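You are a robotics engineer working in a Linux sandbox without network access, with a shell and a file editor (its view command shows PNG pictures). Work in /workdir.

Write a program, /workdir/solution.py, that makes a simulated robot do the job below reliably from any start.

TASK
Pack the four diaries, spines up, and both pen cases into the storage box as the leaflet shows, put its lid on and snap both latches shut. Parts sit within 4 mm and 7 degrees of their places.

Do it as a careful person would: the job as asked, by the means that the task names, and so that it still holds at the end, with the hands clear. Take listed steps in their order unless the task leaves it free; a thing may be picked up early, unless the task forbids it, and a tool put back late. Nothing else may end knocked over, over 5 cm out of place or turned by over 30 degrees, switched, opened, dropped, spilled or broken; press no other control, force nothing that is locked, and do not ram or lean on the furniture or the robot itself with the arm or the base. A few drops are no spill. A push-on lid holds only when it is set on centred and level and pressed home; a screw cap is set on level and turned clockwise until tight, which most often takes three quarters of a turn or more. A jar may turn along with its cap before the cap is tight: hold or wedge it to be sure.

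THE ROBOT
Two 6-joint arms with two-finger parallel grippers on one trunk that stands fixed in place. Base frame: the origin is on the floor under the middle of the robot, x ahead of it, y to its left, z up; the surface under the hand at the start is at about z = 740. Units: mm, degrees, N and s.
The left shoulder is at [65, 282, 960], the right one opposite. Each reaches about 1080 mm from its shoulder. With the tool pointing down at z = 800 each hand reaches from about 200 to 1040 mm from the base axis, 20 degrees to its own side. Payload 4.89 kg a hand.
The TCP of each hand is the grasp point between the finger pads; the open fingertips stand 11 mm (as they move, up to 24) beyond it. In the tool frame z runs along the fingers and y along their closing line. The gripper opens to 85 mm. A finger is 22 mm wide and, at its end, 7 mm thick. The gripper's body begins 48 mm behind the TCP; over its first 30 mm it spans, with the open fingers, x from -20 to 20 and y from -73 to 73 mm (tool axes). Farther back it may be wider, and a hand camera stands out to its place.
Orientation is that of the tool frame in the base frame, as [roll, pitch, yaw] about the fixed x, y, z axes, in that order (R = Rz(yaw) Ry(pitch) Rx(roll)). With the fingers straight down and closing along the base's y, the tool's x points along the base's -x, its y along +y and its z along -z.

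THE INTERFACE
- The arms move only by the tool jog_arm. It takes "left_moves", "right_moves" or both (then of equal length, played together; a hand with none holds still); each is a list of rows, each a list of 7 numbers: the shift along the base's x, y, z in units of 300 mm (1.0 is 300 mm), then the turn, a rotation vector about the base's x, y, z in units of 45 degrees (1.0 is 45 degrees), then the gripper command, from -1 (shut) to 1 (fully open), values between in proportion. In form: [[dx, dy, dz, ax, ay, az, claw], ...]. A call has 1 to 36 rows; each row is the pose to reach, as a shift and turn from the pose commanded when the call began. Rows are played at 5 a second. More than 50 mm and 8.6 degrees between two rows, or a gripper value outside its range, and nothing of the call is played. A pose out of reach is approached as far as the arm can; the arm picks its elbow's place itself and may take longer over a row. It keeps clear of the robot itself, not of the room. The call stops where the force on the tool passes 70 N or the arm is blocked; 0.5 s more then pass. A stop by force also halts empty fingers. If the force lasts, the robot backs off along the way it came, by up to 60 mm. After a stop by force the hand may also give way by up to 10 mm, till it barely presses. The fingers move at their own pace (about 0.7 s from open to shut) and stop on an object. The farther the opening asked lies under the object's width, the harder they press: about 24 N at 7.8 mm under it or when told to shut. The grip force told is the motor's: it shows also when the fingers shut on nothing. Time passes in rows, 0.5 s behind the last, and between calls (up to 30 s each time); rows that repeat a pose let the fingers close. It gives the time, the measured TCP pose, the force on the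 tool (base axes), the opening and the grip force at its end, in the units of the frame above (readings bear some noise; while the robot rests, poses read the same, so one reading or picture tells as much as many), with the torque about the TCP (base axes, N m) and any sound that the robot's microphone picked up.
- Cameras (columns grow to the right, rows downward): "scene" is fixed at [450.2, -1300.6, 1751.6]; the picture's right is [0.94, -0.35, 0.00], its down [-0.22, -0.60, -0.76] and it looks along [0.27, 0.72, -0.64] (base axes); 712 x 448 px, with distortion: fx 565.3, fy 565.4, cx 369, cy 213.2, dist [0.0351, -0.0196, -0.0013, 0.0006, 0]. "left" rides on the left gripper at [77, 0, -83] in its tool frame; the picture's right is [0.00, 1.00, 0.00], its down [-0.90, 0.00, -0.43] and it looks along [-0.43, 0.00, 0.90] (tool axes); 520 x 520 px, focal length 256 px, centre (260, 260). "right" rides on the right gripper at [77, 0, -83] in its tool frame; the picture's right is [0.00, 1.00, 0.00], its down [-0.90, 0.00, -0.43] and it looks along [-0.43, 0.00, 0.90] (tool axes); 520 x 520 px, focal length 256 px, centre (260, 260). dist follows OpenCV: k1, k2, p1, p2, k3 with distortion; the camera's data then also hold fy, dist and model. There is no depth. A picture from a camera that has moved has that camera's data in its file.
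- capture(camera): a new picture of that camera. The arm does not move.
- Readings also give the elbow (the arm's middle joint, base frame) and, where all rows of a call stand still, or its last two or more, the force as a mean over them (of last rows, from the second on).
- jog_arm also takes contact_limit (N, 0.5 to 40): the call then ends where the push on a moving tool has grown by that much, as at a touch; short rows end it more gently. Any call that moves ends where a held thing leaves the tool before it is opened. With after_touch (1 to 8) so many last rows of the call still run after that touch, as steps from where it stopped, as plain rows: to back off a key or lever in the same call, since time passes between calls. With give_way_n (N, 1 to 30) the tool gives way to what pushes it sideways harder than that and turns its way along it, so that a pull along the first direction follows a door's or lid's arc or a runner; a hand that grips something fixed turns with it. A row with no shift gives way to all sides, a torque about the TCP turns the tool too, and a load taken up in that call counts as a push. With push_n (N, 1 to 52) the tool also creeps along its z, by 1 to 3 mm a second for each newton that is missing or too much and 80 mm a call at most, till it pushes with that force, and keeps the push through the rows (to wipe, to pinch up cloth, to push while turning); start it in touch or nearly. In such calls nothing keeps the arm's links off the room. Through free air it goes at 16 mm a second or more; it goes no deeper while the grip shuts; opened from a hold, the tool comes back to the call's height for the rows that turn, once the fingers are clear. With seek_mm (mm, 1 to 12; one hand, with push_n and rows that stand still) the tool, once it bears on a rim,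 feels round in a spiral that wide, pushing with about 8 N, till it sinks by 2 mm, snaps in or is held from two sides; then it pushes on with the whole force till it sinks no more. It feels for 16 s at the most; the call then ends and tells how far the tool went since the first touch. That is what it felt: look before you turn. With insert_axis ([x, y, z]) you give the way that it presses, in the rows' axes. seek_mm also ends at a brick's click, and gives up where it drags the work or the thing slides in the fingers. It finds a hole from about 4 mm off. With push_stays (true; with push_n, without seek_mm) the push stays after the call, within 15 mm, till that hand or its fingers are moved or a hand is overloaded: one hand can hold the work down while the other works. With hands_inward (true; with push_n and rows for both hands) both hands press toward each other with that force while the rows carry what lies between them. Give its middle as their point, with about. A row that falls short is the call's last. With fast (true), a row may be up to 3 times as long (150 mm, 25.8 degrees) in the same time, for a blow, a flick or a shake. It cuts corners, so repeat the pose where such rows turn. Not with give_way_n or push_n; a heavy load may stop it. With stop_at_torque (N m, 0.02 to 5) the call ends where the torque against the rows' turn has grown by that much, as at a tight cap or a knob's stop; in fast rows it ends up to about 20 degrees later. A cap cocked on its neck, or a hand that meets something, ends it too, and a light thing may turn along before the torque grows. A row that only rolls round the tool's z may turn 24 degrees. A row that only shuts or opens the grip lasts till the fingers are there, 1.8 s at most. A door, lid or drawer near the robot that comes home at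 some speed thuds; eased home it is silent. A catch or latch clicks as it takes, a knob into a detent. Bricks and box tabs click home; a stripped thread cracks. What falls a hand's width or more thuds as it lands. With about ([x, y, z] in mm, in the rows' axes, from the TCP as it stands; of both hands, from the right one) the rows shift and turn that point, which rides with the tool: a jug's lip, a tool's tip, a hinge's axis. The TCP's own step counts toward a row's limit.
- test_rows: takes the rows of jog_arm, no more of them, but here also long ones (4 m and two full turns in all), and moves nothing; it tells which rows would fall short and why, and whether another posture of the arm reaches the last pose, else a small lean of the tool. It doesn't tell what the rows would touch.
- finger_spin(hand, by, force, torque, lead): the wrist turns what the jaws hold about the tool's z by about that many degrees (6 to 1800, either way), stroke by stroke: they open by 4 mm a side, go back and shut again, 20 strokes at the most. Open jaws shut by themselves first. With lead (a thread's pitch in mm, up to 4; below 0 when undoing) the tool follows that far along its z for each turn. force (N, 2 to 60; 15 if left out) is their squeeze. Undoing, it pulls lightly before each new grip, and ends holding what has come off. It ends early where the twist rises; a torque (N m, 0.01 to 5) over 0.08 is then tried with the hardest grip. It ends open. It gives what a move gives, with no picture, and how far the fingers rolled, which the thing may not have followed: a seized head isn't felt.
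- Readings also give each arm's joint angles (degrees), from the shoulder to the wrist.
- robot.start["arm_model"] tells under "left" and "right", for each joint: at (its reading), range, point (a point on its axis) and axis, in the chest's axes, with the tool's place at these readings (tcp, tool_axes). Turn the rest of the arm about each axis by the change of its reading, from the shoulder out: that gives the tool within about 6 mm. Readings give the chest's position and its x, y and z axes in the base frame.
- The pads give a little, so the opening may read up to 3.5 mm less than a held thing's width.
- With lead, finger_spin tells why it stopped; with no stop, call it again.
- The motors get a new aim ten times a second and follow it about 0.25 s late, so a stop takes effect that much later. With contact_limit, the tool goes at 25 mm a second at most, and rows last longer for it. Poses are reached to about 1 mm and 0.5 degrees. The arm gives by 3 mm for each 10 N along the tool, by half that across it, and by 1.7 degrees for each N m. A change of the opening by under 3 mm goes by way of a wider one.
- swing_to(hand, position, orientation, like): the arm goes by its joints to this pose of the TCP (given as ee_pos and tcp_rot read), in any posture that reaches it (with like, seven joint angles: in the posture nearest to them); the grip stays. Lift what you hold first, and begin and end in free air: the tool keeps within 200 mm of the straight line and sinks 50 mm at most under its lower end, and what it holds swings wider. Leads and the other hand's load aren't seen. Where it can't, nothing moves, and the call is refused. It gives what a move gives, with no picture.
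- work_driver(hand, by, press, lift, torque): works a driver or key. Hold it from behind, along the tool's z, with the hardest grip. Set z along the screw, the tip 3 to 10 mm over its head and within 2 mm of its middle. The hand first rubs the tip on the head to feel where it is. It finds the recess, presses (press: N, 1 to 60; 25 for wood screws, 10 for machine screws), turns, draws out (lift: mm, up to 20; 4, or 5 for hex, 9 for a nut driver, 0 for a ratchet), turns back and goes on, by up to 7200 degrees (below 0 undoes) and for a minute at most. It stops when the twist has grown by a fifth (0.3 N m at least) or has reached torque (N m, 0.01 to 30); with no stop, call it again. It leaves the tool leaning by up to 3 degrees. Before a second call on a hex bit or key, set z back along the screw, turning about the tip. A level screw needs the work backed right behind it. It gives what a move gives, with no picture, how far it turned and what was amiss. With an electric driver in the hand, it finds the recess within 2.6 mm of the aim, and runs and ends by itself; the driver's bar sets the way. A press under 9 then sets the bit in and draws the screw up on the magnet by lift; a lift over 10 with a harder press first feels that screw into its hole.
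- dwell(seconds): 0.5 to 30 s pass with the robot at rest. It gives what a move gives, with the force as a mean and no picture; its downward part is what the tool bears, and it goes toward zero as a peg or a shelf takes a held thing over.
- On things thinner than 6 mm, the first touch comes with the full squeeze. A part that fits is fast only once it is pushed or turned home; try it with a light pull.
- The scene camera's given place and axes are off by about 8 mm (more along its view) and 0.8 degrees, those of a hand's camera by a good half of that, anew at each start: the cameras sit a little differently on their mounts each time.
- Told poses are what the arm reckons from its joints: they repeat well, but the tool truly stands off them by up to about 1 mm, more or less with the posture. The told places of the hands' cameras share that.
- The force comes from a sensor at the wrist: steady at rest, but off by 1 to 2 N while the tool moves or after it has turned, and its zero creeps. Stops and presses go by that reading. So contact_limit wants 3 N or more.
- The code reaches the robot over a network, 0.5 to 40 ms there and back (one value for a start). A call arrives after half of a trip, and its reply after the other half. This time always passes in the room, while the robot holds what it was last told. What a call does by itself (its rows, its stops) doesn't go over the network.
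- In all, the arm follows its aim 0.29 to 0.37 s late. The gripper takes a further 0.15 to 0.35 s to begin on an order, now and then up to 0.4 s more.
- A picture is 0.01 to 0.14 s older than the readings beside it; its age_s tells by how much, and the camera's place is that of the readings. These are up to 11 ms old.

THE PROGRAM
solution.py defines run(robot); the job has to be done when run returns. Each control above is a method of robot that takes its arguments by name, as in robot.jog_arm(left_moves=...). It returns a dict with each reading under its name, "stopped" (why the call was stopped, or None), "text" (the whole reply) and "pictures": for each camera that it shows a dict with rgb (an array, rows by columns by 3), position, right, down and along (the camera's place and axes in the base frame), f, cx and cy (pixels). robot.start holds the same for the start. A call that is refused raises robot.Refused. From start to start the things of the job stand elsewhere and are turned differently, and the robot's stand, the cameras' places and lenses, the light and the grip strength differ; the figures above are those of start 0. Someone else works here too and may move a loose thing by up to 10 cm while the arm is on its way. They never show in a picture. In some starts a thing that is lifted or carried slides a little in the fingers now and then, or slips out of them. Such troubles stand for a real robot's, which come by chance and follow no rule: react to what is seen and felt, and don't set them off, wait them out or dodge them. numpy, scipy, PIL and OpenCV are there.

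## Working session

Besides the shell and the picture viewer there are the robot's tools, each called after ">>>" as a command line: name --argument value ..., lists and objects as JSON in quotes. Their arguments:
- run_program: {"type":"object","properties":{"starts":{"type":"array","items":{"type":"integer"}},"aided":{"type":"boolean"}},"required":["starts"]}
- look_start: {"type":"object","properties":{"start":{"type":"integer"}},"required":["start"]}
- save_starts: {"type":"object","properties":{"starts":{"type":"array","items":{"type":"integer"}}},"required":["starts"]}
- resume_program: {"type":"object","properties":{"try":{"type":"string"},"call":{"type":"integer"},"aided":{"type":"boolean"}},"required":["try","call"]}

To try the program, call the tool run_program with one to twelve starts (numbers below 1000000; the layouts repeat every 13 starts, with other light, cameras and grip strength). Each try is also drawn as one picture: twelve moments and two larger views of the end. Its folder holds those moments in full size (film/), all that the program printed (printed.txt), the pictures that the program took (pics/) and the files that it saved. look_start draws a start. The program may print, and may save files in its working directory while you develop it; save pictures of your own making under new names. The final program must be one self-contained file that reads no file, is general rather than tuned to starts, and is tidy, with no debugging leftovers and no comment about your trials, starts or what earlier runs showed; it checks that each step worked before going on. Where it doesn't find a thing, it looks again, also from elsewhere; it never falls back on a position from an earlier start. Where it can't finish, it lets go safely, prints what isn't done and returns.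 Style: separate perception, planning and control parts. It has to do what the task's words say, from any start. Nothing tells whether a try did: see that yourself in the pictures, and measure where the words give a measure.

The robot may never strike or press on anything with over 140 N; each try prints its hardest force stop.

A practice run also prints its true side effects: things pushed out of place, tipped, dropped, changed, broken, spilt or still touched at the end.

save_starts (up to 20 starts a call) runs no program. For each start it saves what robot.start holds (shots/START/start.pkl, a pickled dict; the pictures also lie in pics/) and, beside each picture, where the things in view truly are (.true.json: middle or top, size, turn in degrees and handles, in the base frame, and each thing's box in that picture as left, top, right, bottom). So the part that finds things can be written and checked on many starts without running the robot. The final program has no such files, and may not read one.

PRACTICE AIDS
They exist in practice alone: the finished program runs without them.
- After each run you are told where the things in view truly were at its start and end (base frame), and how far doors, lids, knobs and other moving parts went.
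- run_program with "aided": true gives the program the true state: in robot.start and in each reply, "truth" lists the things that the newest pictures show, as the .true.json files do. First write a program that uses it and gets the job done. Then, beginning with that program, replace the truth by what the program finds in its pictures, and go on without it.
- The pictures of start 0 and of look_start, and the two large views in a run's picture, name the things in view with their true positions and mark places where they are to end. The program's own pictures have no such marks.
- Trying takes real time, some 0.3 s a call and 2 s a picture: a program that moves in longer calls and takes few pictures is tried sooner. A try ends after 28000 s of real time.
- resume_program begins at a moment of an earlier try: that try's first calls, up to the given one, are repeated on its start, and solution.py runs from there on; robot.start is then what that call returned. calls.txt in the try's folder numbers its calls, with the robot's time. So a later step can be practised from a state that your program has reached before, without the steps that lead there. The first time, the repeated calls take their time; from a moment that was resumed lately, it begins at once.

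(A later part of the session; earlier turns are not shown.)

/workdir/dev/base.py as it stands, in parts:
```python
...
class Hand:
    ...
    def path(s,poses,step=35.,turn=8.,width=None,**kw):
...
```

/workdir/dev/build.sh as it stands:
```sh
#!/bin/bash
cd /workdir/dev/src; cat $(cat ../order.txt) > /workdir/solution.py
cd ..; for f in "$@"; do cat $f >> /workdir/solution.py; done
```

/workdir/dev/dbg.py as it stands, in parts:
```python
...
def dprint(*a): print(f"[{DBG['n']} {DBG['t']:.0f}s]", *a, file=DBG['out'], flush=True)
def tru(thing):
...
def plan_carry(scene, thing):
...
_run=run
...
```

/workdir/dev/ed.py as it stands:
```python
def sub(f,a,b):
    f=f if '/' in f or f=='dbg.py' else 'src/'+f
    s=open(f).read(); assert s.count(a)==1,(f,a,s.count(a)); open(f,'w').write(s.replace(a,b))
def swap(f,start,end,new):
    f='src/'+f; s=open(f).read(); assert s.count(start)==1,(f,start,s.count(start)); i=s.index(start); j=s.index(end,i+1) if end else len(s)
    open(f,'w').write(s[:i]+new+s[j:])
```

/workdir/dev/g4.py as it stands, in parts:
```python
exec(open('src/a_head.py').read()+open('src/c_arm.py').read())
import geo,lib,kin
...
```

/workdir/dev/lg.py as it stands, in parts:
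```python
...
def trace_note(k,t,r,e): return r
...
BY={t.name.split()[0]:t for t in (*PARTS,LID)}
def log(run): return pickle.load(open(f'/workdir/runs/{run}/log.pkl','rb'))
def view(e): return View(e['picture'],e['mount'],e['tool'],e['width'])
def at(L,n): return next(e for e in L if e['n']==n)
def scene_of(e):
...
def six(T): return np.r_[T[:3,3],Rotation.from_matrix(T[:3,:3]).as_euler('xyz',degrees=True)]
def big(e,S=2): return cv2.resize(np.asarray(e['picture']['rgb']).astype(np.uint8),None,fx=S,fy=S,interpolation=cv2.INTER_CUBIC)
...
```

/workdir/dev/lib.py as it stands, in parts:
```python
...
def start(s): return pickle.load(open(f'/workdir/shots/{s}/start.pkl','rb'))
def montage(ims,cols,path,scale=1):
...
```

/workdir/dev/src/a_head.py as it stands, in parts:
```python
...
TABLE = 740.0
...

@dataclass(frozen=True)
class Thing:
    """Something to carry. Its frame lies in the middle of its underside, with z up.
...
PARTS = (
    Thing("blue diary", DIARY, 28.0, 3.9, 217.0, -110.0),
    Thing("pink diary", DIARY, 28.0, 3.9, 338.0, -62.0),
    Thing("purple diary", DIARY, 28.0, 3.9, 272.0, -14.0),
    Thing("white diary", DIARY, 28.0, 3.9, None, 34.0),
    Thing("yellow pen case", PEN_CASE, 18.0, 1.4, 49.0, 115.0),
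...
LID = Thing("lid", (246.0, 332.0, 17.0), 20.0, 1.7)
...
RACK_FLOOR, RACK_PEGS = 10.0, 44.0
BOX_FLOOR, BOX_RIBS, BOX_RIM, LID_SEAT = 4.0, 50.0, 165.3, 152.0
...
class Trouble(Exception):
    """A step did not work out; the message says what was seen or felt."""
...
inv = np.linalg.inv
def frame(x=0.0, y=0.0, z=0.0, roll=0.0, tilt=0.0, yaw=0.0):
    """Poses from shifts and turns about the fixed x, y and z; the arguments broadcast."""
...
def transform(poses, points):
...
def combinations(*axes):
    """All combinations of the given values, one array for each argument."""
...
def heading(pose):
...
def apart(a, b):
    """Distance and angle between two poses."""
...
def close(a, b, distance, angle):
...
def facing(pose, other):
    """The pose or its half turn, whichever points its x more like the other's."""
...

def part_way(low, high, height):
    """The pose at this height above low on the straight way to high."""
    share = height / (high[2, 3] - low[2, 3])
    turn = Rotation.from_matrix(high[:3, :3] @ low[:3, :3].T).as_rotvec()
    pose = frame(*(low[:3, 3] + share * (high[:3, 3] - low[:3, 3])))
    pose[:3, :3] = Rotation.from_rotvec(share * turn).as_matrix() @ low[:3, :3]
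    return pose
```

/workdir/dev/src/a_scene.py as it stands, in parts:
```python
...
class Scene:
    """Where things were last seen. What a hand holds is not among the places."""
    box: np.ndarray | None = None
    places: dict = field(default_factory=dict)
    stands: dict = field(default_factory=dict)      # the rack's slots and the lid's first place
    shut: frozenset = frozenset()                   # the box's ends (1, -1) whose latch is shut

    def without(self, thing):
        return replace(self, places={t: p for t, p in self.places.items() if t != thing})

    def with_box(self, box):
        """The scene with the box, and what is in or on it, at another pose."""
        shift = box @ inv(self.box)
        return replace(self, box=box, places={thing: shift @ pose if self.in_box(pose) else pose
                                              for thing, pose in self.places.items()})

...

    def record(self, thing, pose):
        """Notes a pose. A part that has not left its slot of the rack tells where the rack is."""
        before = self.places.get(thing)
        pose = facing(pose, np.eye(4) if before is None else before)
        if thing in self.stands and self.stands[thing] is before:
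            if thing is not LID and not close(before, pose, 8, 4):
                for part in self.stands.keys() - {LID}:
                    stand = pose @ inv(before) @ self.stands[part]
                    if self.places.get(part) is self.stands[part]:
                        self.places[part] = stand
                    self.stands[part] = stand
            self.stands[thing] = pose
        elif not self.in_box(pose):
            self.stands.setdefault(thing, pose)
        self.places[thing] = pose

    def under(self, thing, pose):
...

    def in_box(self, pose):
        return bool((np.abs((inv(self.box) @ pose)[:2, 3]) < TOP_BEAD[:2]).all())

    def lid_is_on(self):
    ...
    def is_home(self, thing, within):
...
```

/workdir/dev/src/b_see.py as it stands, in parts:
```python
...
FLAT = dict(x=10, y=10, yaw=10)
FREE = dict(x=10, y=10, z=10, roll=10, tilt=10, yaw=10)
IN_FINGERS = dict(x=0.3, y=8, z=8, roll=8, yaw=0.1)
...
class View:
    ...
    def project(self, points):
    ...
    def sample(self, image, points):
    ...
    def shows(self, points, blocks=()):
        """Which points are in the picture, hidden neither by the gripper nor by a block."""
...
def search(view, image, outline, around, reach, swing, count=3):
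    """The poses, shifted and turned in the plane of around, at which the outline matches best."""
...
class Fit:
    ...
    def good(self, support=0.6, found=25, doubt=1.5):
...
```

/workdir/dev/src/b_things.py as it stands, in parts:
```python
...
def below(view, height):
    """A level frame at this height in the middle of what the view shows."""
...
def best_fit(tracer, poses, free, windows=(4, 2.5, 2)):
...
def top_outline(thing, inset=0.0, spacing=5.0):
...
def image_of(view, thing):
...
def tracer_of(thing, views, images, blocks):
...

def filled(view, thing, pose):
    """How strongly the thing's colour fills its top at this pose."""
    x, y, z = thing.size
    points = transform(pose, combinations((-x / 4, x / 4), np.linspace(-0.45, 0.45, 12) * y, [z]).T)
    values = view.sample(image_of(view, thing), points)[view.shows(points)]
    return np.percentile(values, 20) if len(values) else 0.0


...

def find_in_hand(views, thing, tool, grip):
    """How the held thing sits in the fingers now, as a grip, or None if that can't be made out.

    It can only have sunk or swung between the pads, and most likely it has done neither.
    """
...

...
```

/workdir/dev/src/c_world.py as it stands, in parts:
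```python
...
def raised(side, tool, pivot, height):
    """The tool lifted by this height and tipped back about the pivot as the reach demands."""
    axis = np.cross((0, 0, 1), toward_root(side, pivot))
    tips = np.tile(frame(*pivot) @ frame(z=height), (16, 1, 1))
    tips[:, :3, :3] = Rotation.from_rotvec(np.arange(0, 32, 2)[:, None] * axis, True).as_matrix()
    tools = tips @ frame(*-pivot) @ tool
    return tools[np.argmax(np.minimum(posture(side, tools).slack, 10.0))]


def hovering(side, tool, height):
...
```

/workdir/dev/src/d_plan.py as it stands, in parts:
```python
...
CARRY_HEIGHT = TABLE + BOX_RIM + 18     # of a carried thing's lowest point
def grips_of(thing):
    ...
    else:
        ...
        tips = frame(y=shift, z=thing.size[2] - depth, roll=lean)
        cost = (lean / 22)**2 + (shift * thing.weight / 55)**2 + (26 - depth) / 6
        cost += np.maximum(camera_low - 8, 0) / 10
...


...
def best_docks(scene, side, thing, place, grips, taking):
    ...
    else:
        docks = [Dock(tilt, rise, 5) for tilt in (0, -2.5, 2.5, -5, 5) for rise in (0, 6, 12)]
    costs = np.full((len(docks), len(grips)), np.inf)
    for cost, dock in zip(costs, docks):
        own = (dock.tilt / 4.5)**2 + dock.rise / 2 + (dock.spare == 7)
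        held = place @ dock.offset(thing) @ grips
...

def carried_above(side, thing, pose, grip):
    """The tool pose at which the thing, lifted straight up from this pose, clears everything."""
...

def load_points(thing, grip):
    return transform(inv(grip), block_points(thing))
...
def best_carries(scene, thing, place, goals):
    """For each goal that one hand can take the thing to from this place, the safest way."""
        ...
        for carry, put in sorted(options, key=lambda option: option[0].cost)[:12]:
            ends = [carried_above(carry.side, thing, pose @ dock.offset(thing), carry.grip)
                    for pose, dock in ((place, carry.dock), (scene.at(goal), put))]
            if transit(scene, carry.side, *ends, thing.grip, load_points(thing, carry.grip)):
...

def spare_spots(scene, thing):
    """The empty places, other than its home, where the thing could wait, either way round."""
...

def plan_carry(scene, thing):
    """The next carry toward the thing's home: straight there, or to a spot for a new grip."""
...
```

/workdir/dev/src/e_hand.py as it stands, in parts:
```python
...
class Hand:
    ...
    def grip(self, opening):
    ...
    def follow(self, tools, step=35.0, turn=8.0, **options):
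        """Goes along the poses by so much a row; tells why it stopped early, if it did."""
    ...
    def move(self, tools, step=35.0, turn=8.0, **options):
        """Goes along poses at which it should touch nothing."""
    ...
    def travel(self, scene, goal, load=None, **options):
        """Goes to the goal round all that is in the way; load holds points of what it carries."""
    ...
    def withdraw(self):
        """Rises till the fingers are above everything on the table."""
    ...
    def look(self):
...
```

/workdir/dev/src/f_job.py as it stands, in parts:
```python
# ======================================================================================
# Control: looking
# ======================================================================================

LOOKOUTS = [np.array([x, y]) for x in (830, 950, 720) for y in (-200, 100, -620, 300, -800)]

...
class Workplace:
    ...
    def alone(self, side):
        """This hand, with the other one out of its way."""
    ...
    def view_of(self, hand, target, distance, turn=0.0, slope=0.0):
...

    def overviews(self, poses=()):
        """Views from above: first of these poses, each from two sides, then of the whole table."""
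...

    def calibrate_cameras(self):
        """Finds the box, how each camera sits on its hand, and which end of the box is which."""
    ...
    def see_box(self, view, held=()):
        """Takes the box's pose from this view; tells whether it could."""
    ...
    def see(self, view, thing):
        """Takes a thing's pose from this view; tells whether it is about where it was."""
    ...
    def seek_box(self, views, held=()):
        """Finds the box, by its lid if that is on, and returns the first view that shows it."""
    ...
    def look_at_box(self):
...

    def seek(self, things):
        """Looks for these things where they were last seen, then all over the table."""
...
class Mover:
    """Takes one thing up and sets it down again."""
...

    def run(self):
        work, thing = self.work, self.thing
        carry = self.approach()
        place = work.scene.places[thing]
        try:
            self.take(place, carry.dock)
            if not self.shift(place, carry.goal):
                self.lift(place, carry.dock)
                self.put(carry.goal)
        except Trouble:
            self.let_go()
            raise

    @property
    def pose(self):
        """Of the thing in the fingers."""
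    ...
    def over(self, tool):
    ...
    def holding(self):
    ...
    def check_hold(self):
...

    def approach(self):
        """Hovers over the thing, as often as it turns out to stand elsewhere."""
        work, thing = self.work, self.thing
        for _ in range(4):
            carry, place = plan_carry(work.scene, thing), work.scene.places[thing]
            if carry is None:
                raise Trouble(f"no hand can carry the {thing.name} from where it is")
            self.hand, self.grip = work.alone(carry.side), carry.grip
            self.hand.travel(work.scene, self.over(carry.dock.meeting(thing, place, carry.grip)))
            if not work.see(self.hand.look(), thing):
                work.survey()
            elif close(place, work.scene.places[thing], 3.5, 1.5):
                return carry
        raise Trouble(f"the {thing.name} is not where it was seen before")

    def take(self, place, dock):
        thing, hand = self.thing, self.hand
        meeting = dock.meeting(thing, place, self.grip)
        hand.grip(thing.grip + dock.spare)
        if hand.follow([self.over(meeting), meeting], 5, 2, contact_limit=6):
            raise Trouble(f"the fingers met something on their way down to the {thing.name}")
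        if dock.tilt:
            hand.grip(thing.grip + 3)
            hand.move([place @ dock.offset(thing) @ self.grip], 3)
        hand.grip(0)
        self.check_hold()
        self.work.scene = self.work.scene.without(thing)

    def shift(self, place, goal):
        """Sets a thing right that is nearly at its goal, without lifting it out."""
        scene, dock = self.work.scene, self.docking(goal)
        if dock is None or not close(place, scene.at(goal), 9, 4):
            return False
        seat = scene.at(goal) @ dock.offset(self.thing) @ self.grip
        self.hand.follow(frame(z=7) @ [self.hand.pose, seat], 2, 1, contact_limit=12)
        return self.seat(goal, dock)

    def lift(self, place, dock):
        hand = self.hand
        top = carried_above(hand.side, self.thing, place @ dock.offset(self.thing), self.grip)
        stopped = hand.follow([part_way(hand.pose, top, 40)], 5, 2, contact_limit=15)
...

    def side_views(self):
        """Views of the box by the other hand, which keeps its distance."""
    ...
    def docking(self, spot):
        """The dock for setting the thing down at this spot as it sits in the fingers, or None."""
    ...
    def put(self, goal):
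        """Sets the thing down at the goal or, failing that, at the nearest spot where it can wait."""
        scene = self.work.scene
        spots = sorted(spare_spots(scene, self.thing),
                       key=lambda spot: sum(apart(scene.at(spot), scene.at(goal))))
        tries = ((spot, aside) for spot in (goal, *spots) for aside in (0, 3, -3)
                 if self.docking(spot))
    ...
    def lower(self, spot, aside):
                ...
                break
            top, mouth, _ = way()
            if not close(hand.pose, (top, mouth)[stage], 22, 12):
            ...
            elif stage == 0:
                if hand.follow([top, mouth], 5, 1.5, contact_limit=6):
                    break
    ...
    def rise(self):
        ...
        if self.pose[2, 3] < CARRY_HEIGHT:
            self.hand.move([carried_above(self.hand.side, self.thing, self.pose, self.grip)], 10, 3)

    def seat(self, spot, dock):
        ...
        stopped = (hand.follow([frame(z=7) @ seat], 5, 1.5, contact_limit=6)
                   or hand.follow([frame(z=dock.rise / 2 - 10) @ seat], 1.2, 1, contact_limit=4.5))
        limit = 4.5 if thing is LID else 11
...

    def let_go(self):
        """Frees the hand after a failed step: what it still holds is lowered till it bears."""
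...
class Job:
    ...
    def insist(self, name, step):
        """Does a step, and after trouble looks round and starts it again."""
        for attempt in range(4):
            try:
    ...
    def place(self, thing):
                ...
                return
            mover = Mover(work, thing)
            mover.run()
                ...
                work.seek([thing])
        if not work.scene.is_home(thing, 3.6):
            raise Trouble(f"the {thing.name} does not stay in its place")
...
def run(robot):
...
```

```bash
cd /workdir/dev; cp -r src src_022; python - <<'EOF'
from ed import *
# ---- planning
sub('d_plan.py','''(shift * thing.weight / 55)**2 + (26 - depth) / 6''','''(shift * thing.weight / 55)**2 + ((26 - depth) / 5.5)**2''')
sub('d_plan.py','''for rise in (0, 6, 12)]''','''for rise in (0, 5, 10)]''')
sub('d_plan.py','''dock.rise / 2 + (dock.spare == 7)''','''(dock.rise / 6)**2 + (dock.spare == 7)''')
swap('d_plan.py','def carried_above','def load_points','''def ascent(side, thing, pose, grip, first):
    """Tool poses that lift the thing straight up from this pose: to the first height, and on
    till it clears everything. It is tipped only as far as the reach demands."""
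    height = max(CARRY_HEIGHT - pose[2, 3], 45.0)
    for _ in range(3):
        top = raised(side, pose @ grip, pose[:3, 3], height)
        height += max(CARRY_HEIGHT - transform(top, load_points(thing, grip))[:, 2].min(), 0)
    return [raised(side, pose @ grip, pose[:3, 3], z) for z in np.arange(first, height, 40)] + [top]


def way_down(side, thing, place, dock, grip):
    """Tool poses from high above the thing's place to the mouth of it."""
    mouth = 21 if thing is LID else BOX_RIBS + 9
    return ascent(side, thing, place @ frame(tilt=dock.tilt), grip, mouth)[::-1]


''')
sub('d_plan.py','''            ends = [carried_above(carry.side, thing, pose @ dock.offset(thing), carry.grip)
''','''            ends = [ascent(carry.side, thing, pose @ dock.offset(thing), carry.grip, 200)[-1]
''')
swap('a_head.py','def part_way',None,'')
sub('c_world.py','''    tips = np.tile(frame(*pivot) @ frame(z=height), (16, 1, 1))
    tips[:, :3, :3] = Rotation.from_rotvec(np.arange(0, 32, 2)[:, None] * axis, True).as_matrix()''','''    tips = np.tile(frame(*pivot) @ frame(z=height), (32, 1, 1))
    tips[:, :3, :3] = Rotation.from_rotvec(np.arange(32)[:, None] * axis, True).as_matrix()''')
sub('c_world.py','slack, 10.0))]','slack, 7.0))]')
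swap('d_plan.py','def spare_spots','def plan_carry','''def free_spots(scene, thing):
    """The places, not taken by another thing, where this one could stand, either way round."""
    owners = [LID] if thing is LID else [part for part in PARTS if part.grip >= thing.grip]
    spots = [Spot(owner, in_box, turn) for in_box in (True, False) for owner in owners
             for turn in (0, 180) if in_box or owner in scene.stands]
    others = scene.without(thing).places.values()
    return [spot for spot in spots if all(apart(scene.at(spot), pose)[0] > 20 for pose in others)]


def spare_spots(scene, thing):
    """The free spots where the thing could wait: neither its home nor where it stands."""
    return [spot for spot in free_spots(scene, thing) if (spot.owner, spot.in_box) != (thing, True)
            and (thing not in scene.places or apart(scene.at(spot), scene.places[thing])[0] > 20)]


def nearest_first(scene, spots, pose):
    return sorted(spots, key=lambda spot: sum(apart(scene.at(spot), pose)))


''')
# ---- scene
swap('a_scene.py','    def record','    def in_box','''    def record(self, thing, pose):
        """Notes a pose. Where a thing was first found is its stand; closer looks refine that."""
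        pose = self.places[thing] = facing(pose, self.places.get(thing, np.eye(4)))
        if not self.in_box(pose) and (thing is LID or stands_in(self.stands.get(thing, pose), pose)):
            self.stands[thing] = pose

    def follow_rack(self, parts):
        """Moves the rack's slots if these parts, which stood in their own, have all moved alike."""
        if len(parts) > 1:
            shift = self.places[parts[0]] @ inv(self.stands[parts[0]])
            if all(stands_in(shift @ self.stands[part], self.places[part])
                   and self.stands[part] is not self.places[part] for part in parts):
                self.stands |= {part: self.places[part] if part in parts else shift @ stand
                                for part, stand in self.stands.items() if part is not LID}

''')
sub('a_scene.py','''@dataclass(frozen=True)
class Spot''','''def stands_in(slot, pose, across=6, along=16, above=8, turn=4):
    """Whether a part at this pose is in the slot, within these bounds."""
    offset = inv(slot) @ facing(pose, slot)
    return (np.abs(offset[:3, 3]) < (across, along, above)).all() and abs(heading(offset)) < turn


@dataclass(frozen=True)
class Spot''')
sub('a_scene.py','''whose latch is shut
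''','''whose latch is shut
    lost_over: dict = field(default_factory=dict)   # the spot over which a thing left the fingers
''')
# ---- perception
sub('b_see.py','''FREE = dict(''','''ASKEW = dict(x=10, y=10, z=10, roll=3, yaw=10)
FREE = dict(''')
swap('b_things.py','def filled','def find_in_hand','''def filled(view, thing, pose, blocks):
    """Whether the thing's colour fills its top at this pose."""
    x, y, z = thing.size
    points = transform(pose, combinations((-x / 4, x / 4), np.linspace(-0.45, 0.45, 12) * y, [z]).T)
    values = view.sample(image_of(view, thing), points)[view.shows(points, blocks)]
    return len(values) > 0 and np.percentile(values, 20) > (0.4 if thing.hue is None else 0.15)


def fit_thing(view, thing, blocks, around, reach, swing, free=FLAT):
    image = image_of(view, thing)
    poses = search(view, image, top_outline(thing), around, reach, swing)
    return best_fit(tracer_of(thing, [view], [image], blocks), [around, *poses], free)


def find_thing(view, thing, blocks, around, reach=16, swing=6):
    """The pose of a part or the lid, in the plane of around and near it, or None."""
    result = fit_thing(view, thing, blocks, around, reach, swing)
    trace_note("thing", thing, result, filled(view, thing, result.pose, blocks))
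    return result.pose if result.good(0.72, 26) and filled(view, thing, result.pose, blocks) else None


def find_anywhere(view, thing, scene):
    """A part or the lid wherever it stands in the view: in or on the box, or beside it."""
    for height in (0.0, LID_SEAT) if thing is LID else (RACK_FLOOR, BOX_FLOOR):
        pose = find_thing(view, thing, (), below(view, TABLE + height), 400, 90)
        if pose is not None and scene.in_box(pose) == (height in (LID_SEAT, BOX_FLOOR)):
            return pose
    return None


def find_askew(view, thing, spot):
    """The pose of a thing that fell near this spot and may have stuck higher up, or None.

    Of a part only the spine is made out, not how far the rest leans.
    """
    results = [fit_thing(view, thing, (), spot @ frame(z=height), 100, 24,
                         FREE if thing is LID else ASKEW) for height in (-16, 0, 16, 32, 48)]
    result = max(results, key=Fit.score)
    trace_note("askew", thing, result, filled(view, thing, result.pose, ()))
    return result.pose if result.good(0.7, 30, 5) and filled(view, thing, result.pose, ()) else None


''')
EOF
python - <<'EOF'
import sys; sys.path.insert(0,'/workdir/dev')
import lg
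from lg import *
L=log('022_start269'); slot=scene_of(at(L,110)).stands[BY['blue']]
lg.trace_note=lambda k,t,r,e: print('   ',k,f'{r.support:.2f} {r.found} {r.doubt:.1f}',e,six(inv(slot)@facing(r.pose,slot)@frame(z=124)),end='')
ims=[]
for e in [e for e in L if e['n']>=119][:7]:
    v=view(e); print(e['n'],(inv(slot)@v.camera)[:3,3],end=''); p=find_askew(v,BY['pink'],slot); print()
    c=v.project(transform(slot,[(0,0,100)]))[0].astype(int); im=big(e,3); im=cv2.copyMakeBorder(im,300,300,300,300,0)
    if 0<c.min() and c.max()<520: ims.append(im[c[1]*3+60:c[1]*3+540,c[0]*3+60:c[0]*3+540])
print('true top',transform(inv(slot),[(805,82,823)])[0]+62*np.array([math.sin(.33),0,math.cos(.33)]))
montage(ims[:3],3,'/tmp/m.png')
EOF
```

```text
119 [-130.4 -288.8  495.1]    askew 0.99 79 6.7 True [ 24.6 -25.8 152.7  -3.6  -0.   -2.2]
122 [-141.3 -193.8  495. ]    askew 1.00 80 5.8 True [ 26.6 -16.9 146.3  -4.4  -0.   -2.3]
125 [ -37.2 -174.8  415.7]    askew 1.00 64 5.8 True [ 32.6 -15.  139.   -1.6  -0.   -0.5]
131 [-62.4  86.  500.5]    askew 1.00 80 4.8 True [ 35.4 -13.3 130.   -1.4   0.   -0.2]
134 [ 27.8   9.9 429.5]    askew 1.00 80 3.6 True [ 35.2 -12.8 134.1   0.7   0.    0.1]
139 [-229.3 -639.3  495.4]    askew 0.00 0 10.0 False [  0.  -0. 108.   0.   0.   0.]
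142 [-135.3 -689.6  416.6]    askew 0.00 0 10.0 False [  0.  -0. 108.   0.   0.   0.]
true top [ 37.4 -12.3 131.7]
```

View /tmp/m.png

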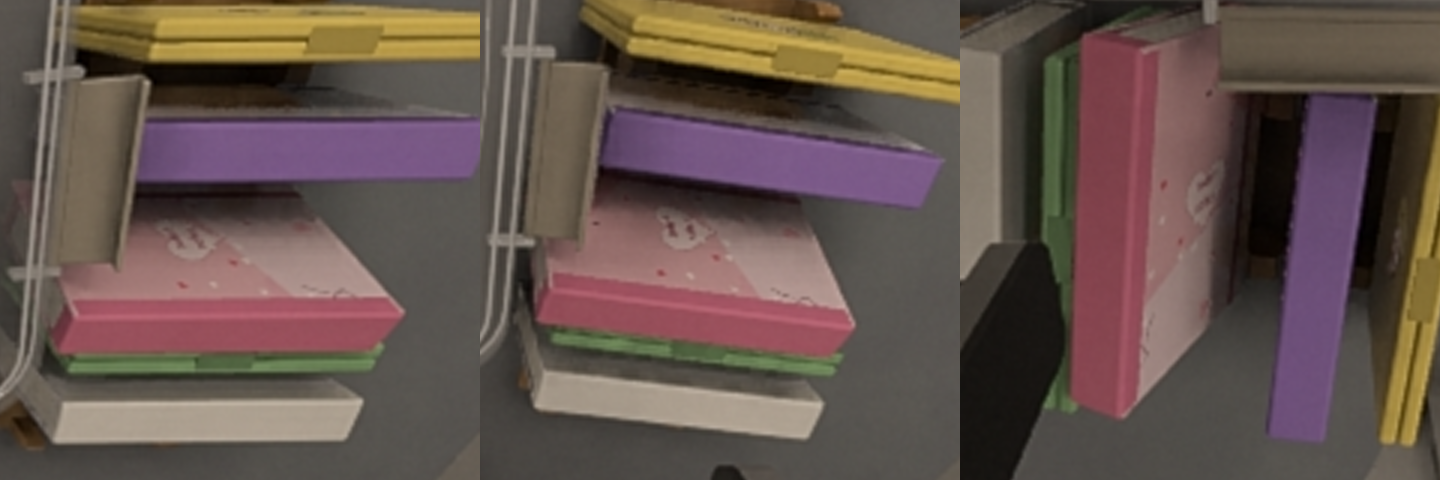

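```bash
cd /workdir/dev; python - <<'EOF'
from ed import *
sub('a_scene.py','''            if all(stands_in(shift @ self.stands[part], self.places[part])
                   and self.stands[part] is not self.places[part] for part in parts):
                self.stands |= {part: self.places[part] if part in parts else shift @ stand
                                for part, stand in self.stands.items() if part is not LID}
''','''            if all(stands_in(shift @ self.stands[part], self.places[part]) for part in parts):
                self.stands |= {part: shift @ self.stands[part] for part in self.stands.keys() - {LID}}
''')
sub('a_scene.py','# the spot over which a thing left the fingers','# the spot at which a missing thing last was')
swap('f_job.py','    def overviews','    def calibrate_cameras','''    def view_over(self, target, distance, turn=0.0):
        return self.view_of(self.alone("left" if target[1] > -30 else "right"), target, distance, turn)

    def overviews(self, poses=(), lookouts=LOOKOUTS):
        """Views from above: first of these poses, each from two sides, then of the whole table."""
        for pose in poses:
            yield self.view_over(np.append(pose[:2, 3], TABLE), 520)
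            yield self.view_over(np.append(pose[:2, 3], TABLE), 430, 90)
        for target in lookouts:
            yield self.view_over(target, 520)

''')
sub('f_job.py','np.array([x, y]) for x in (830, 950, 720) for y in (-200, 100, -620, 300, -800)]','np.array([x, y, TABLE]) for x in (830, 950, 720) for y in (-200, 100, -620, 300, -800)]')
swap('f_job.py','    def seek(self','# ======================================================================================\n# Control: carrying','''    def scan(self, things, lookouts=()):
        """Looks for these things where they were last seen; returns those that were not found."""
        missing = list(things)
        for view in self.overviews((self.scene.places[thing] for thing in things
                                    if thing in missing and thing in self.scene.places), lookouts):
            for thing in list(missing):
                if not (thing in self.scene.places and self.see(view, thing)):
                    pose = find_anywhere(view, thing, self.scene)
                    if pose is None:
                        continue
                    self.scene.record(thing, pose)
                missing.remove(thing)
            if not missing:
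                break
        return missing

    def seek(self, things):
        """Finds these things, wherever they stand on the table."""
        missing = self.scan(things, LOOKOUTS)
        if missing:
            raise Trouble(f"not seen standing anywhere: {', '.join(t.name for t in missing)}")

    def seek_lost(self, thing):
        """Finds a missing thing. A part that is askew in its slot still counts as lost over it."""
        spot = self.scene.at(self.scene.lost_over[thing])
        self.scene.places[thing] = spot
        for turn in (0, 90):
            view = self.view_over(spot[:3, 3], 380, turn)
            pose = find_thing(view, thing, (), spot, 110, 24)
            if pose is None:
                pose = find_askew(view, thing, spot)
            if pose is not None:
                self.scene.record(thing, pose)
                break
        else:
            self.seek([thing])
        pose = self.scene.places[thing]
        if thing is LID or stands_in(spot, pose) or not stands_in(spot, pose, 85, 60, 60, 20):
            del self.scene.lost_over[thing]

    def survey(self):
        """Looks afresh at everything that is not under the lid."""
        if LID not in self.scene.lost_over:
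            self.look_at_box()
            scene = self.scene
            if not scene.lid_is_on():
                known = [thing for thing in scene.places if thing not in scene.lost_over]
                racked = [part for part in known if part is not LID and part in scene.stands
                          and stands_in(scene.stands[part], scene.places[part])]
                self.scan(known)
                scene.follow_rack(racked)
        for thing in list(self.scene.lost_over):
            self.seek_lost(thing)


''')
swap('f_job.py','    def run(self):\n        work, thing','    @property\n    def pose','''    def run(self):
        """Carries the thing one stage toward its home or, if it is askew, stands it up."""
        try:
            askew_in = self.work.scene.lost_over.get(self.thing)
            goal = self.take(self.approach()) if askew_in is None else self.straighten(askew_in)
            if not self.shift(goal):
                self.lift()
                self.put(goal)
            self.verify()
        except Trouble:
            self.let_go()
            raise

''')
swap('f_job.py','    def approach','    def side_views','''    def approach(self):
        """Hovers over the thing, as often as it turns out to stand a little off."""
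        work, thing = self.work, self.thing
        for _ in range(4):
            carry, place = plan_carry(work.scene, thing), work.scene.places[thing]
            if carry is None:
                raise Trouble(f"no hand can carry the {thing.name} from where it is")
            self.hand, self.grip = work.alone(carry.side), carry.grip
            self.hand.travel(work.scene, self.over(carry.dock.meeting(thing, place, carry.grip)))
            if not work.see(self.hand.look(), thing):
                break
            if close(place, work.scene.places[thing], 3.5, 1.5):
                return carry
        raise Trouble(f"the {thing.name} is not where it was seen before")

    def take(self, carry):
        thing, hand, dock = self.thing, self.hand, carry.dock
        place = self.work.scene.places[thing]
        meeting = dock.meeting(thing, place, self.grip)
        hand.grip(thing.grip + dock.spare)
        if hand.follow([self.over(meeting), meeting], 5, 2, contact_limit=6):
            raise Trouble(f"the fingers met something on their way down to the {thing.name}")
        if dock.tilt:
            hand.grip(thing.grip + 3)
            hand.move([place @ dock.offset(thing) @ self.grip], 3)
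        self.squeeze()
        return carry.goal

    def straighten(self, spot):
        """Takes a leaning part: feels down round its spine and leads that back over the slot."""
        scene, thing, slot = self.work.scene, self.thing, self.work.scene.at(spot)
        carry = next(best_carries(scene.without(thing), thing, slot, [spot]), None)
        if carry is None:
            raise Trouble(f"no hand gets at the leaning {thing.name}")
        hand = self.hand = self.work.alone(carry.side)
        self.grip = carry.grip

        def tool(*offset):
            return hovering(hand.side, carry.dock.meeting(thing, slot @ frame(*offset), self.grip), 0)

        x, y, z = (inv(slot) @ scene.places[thing])[:3, 3]
        hand.travel(scene, self.over(tool(x, y, z)))
        hand.grip(thing.grip + 16)
        hand.follow([tool(x, y, z)], 3, 2, contact_limit=4)
        z += hand.pose[2, 3] - tool(x, y, z)[2, 3] + 2.5
        hand.follow([tool(x, y, z)], 3)
        hand.grip(thing.grip + 9)
        hand.follow([tool(-4 * np.sign(x), y, z), tool(0, y, z)], 3, 2, contact_limit=7)
        hand.follow([tool(0, y, 0)], 3, 2, contact_limit=4)
        self.squeeze()
        return spot

    def squeeze(self):
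        self.hand.grip(0)
        self.check_hold()
        self.work.scene = self.work.scene.without(self.thing)
        self.work.scene.lost_over.pop(self.thing, None)

    def shift(self, goal):
        """Sets a part right that is in its goal's slot already, without lifting it out."""
        place, dock = self.work.scene.at(goal), self.docking(goal)
        if self.thing is LID or dock is None or not close(self.pose, place, 20, 15):
            return False
        seat = place @ dock.offset(self.thing) @ self.grip
        self.hand.follow(frame(z=7) @ [self.hand.pose, seat], 2, 1, contact_limit=12)
        return self.seat(goal, dock)

    def lift(self):
        way = ascent(self.hand.side, self.thing, self.pose, self.grip, 40)
        stopped = self.hand.follow(way[:1], 5, 2, contact_limit=15)
        self.check_hold()
        if stopped:
            raise Trouble(f"the {self.thing.name} caught on something")
        self.hand.move(way[1:], 15, 4)

''')
sub('f_job.py','''        spots = sorted(spare_spots(scene, self.thing),
                       key=lambda spot: sum(apart(scene.at(spot), scene.at(goal))))
''','''        spots = nearest_first(scene, spare_spots(scene, self.thing), scene.at(goal))
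''')
sub('f_job.py','top, mouth, _ = way()','top, *between, mouth = way()')
sub('f_job.py','hand.follow([top, mouth], 5','hand.follow([top, *between, mouth], 5')
sub('f_job.py','''self.hand.move([carried_above(self.hand.side, self.thing, self.pose, self.grip)], 10, 3)''','''self.hand.move(ascent(self.hand.side, self.thing, self.pose, self.grip, 40), 10, 3)''')
sub('f_job.py','frame(z=dock.rise / 2 - 10)','frame(z=0 if dock.rise else -10)')
swap('f_job.py','    def let_go','# ======================================================================================\n# Control: the job','''    def verify(self):
        """Sees where the thing has come to stand, and the box with it."""
        work, thing, view = self.work, self.thing, self.hand.look()
        if thing is LID:
            work.see_box(next(self.side_views()))
        elif work.scene.in_box(work.scene.places[thing]):
            work.seek_box(itertools.chain([view], work.overviews([work.scene.box])))
        if not work.see(view, thing):
            raise Trouble(f"the {thing.name} is not seen where it was set down")

    def let_go(self):
        """Frees the hand after a failed step: what it still holds is lowered till it bears."""
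        scene, thing, hand = self.work.scene, self.thing, self.hand
        last = scene.places[thing] if thing in scene.places else self.pose
        scene.lost_over.setdefault(thing, nearest_first(scene, free_spots(scene, thing), last)[0])
        if hand is None:
            return
        if self.holding():
            hand.follow([frame(z=TABLE - 5 - self.pose[2, 3]) @ hand.pose], 4, contact_limit=5)
        if hand.opening == 0 and hand.width > 3:
            hand.grip(hand.width + 7)
        hand.withdraw()


''')
swap('f_job.py','            mover = Mover(work, thing)','        if not work.scene.is_home(thing, 3.6)','''            Mover(work, thing).run()
''')
sub('f_job.py','for attempt in range(4)','for attempt in range(5)')
EOF
grep -n "part_way\|carried_above\|under(" src/*.py; python tp.py 0 1 6 8 9 | grep -v latch | cut -c1-150
cat > x3.py <<'EOF'
def EXPERIMENT(robot):
    rng=np.random.default_rng(int(robot.start['left_ee_pos'][0]*10)); count={}
    lift0=Mover.lift; seat0=Mover.seat
    def drop(s,what):
        s.hand.grip(s.thing.grip+6); robot.dwell(seconds=1); t=tru(s.thing)
        dprint('DROP',what,s.thing.name,six(s.pose),'->',t['centre'],t['yaw'],t['tilt'])
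        raise Trouble('dropped')
    def lift(s):
        k=count[s.thing]=count.get(s.thing,0)+1
        if k==1:
            h=rng.uniform(50,115); way=ascent(s.hand.side,s.thing,s.pose,s.grip,40); top=raised(s.hand.side,s.hand.pose,s.pose[:3,3],h)
            s.hand.follow([way[0],top@frame(0,rng.normal()*2.5,0)],8,2); drop(s,f'lift {h:.0f}')
        lift0(s)
    def seat(s,spot,dock):
        if count.get(s.thing)==2 and spot.in_box and s.pose[2,3]>TABLE+50 and rng.random()<0.6:
            count[s.thing]+=1; h=rng.uniform(0,35); s.hand.follow([raised(s.hand.side,s.hand.pose,s.pose[:3,3],h)@frame(0,rng.normal()*2.5,0)],8,2); drop(s,f'put {h:.0f}')
        return seat0(s,spot,dock)
    Mover.lift=lift; Mover.seat=seat
    import builtins; p=builtins.print
    globals()['print']=lambda *a,**k: p(*a,**k) if k or 'dropped' not in a[0] else None
    _run(robot)
EOF
./build.sh dbg.py x3.py
```

```text
== layout 0 [856. -67.] -8
   drag left [-20.   0.] -21 1.5 s
   white  right cost  0.1 lean    7 tl   0 off    0 z   98 cam  1 camz  214 take 0,11 put 0,0 -> white True 0 room 4.0 t 0.6
   yellow right cost  5.6 lean    0 tl   0 off  -20 z   99 cam  1 camz  206 take 0,11 put -5,10 -> yello True 0 room 2.1 t 0.9
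   green  right cost  0.0 lean    0 tl   0 off    0 z   94 cam  1 camz  201 take 0,11 put 0,0 -> green True 0 room 4.0 t 0.7
== layout 1 [ 835. -160.] 85
   blue d left  cost  5.9 lean  -14 tl   0 off    0 z   98 cam  1 camz  183 take 0,11 put 0,0 -> white True 0 room 11.8 t 7.0
   blue d right cost  2.9 lean    0 tl   0 off    0 z  103 cam  1 camz  210 take 0,11 put 5,5 -> blue  True 0 room 2.7 t 0.7
   pink d left  cost  5.8 lean  -21 tl   0 off   10 z   98 cam  1 camz  170 take -6,11 put 5,0 -> pink  True 0 room 10.6 t 0.4
== layout 6 [ 826. -146.] 100
   blue d right cost  2.9 lean    0 tl   0 off    0 z  103 cam  1 camz  210 take 0,11 put 5,5 -> blue  True 0 room 2.7 t 0.6
   pink d left  cost  7.1 lean  -21 tl   0 off    0 z   98 cam -1 camz  225 take -6,11 put 0,0 -> white True 0 room 15.1 t 2.6
   pink d right cost  0.0 lean    0 tl   0 off    0 z   98 cam  1 camz  205 take 0,11 put 0,0 -> pink  True 0 room 4.0 t 0.4
== layout 8 [ 834. -187.] 168
   drag left [0. 0.] -14 0.7 s
   blue d right cost  5.8 lean   21 tl   0 off    0 z   98 cam  1 camz  225 take 0,11 put 0,0 -> pink  True 180 room 15.1 t 5.4
   blue d right cost  2.9 lean    0 tl   0 off    0 z  103 cam  1 camz  210 take 0,11 put 5,5 -> blue  True 0 room 2.7 t 0.5
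   pink d right cost  0.9 lean  -21 tl   0 off    0 z   98 cam -1 camz  225 take 0,11 put 0,0 -> pink  True 0 room 4.0 t 0.4
   yellow left  cost  5.6 lean    0 tl   0 off  -20 z   99 cam  1 camz  206 take 0,11 put -5,10 -> yello True 0 room 2.1 t 1.9
== layout 9 [ 838. -192.] -68
   pink d right cost  0.0 lean    0 tl   0 off    0 z   98 cam -1 camz  205 take 0,11 put 0,0 -> pink  True 0 room 4.0 t 0.7
   white  right cost  0.0 lean    0 tl   0 off    0 z   98 cam -1 camz  205 take 0,11 put 0,0 -> white True 0 room 4.0 t 0.7
```

```bash
cd /workdir/dev; ls; cat order.txt; cat x3.py; wc -l src/*
```

```text
base.py
build.sh
data.py
dbg.py
e1.py
e2.py
e3.py
e4.py
e5.py
e6.py
ed.py
g2.py
g3.py
g4.py
geo.py
kin.py
lg.py
lib.py
mc.py
order.txt
resume.py
sm.sh
src
src_022
st.py
t2.py
t3.py
t4.py
t5.py
t6.py
t7.py
t8.py
t_latch.py
tb.py
tb2.py
th.py
th2.py
thv.py
tp.py
ts.py
x1.py
x2.py
x3.py
a_head.py a_grip.py a_scene.py b_see.py b_things.py c_arm.py c_world.py d_plan.py e_hand.py f_job.py
def EXPERIMENT(robot):
    rng=np.random.default_rng(int(robot.start['left_ee_pos'][0]*10)); count={}
    lift0=Mover.lift; seat0=Mover.seat
    def drop(s,what):
        s.hand.grip(s.thing.grip+6); robot.dwell(seconds=1); t=tru(s.thing)
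        dprint('DROP',what,s.thing.name,six(s.pose),'->',t['centre'],t['yaw'],t['tilt'])
        raise Trouble('dropped')
    def lift(s):
        k=count[s.thing]=count.get(s.thing,0)+1
        if k==1:
            h=rng.uniform(50,115); way=ascent(s.hand.side,s.thing,s.pose,s.grip,40); top=raised(s.hand.side,s.hand.pose,s.pose[:3,3],h)
            s.hand.follow([way[0],top@frame(0,rng.normal()*2.5,0)],8,2); drop(s,f'lift {h:.0f}')
        lift0(s)
    def seat(s,spot,dock):
        if count.get(s.thing)==2 and spot.in_box and s.pose[2,3]>TABLE+50 and rng.random()<0.6:
            count[s.thing]+=1; h=rng.uniform(0,35); s.hand.follow([raised(s.hand.side,s.hand.pose,s.pose[:3,3],h)@frame(0,rng.normal()*2.5,0)],8,2); drop(s,f'put {h:.0f}')
        return seat0(s,spot,dock)
    Mover.lift=lift; Mover.seat=seat
    import builtins; p=builtins.print
    globals()['print']=lambda *a,**k: p(*a,**k) if k or 'dropped' not in a[0] else None
    _run(robot)
   20 src/a_grip.py
  147 src/a_head.py
   98 src/a_scene.py
  264 src/b_see.py
  238 src/b_things.py
   52 src/c_arm.py
  103 src/c_world.py
  263 src/d_plan.py
   88 src/e_hand.py
  505 src/f_job.py
 1778 total
```

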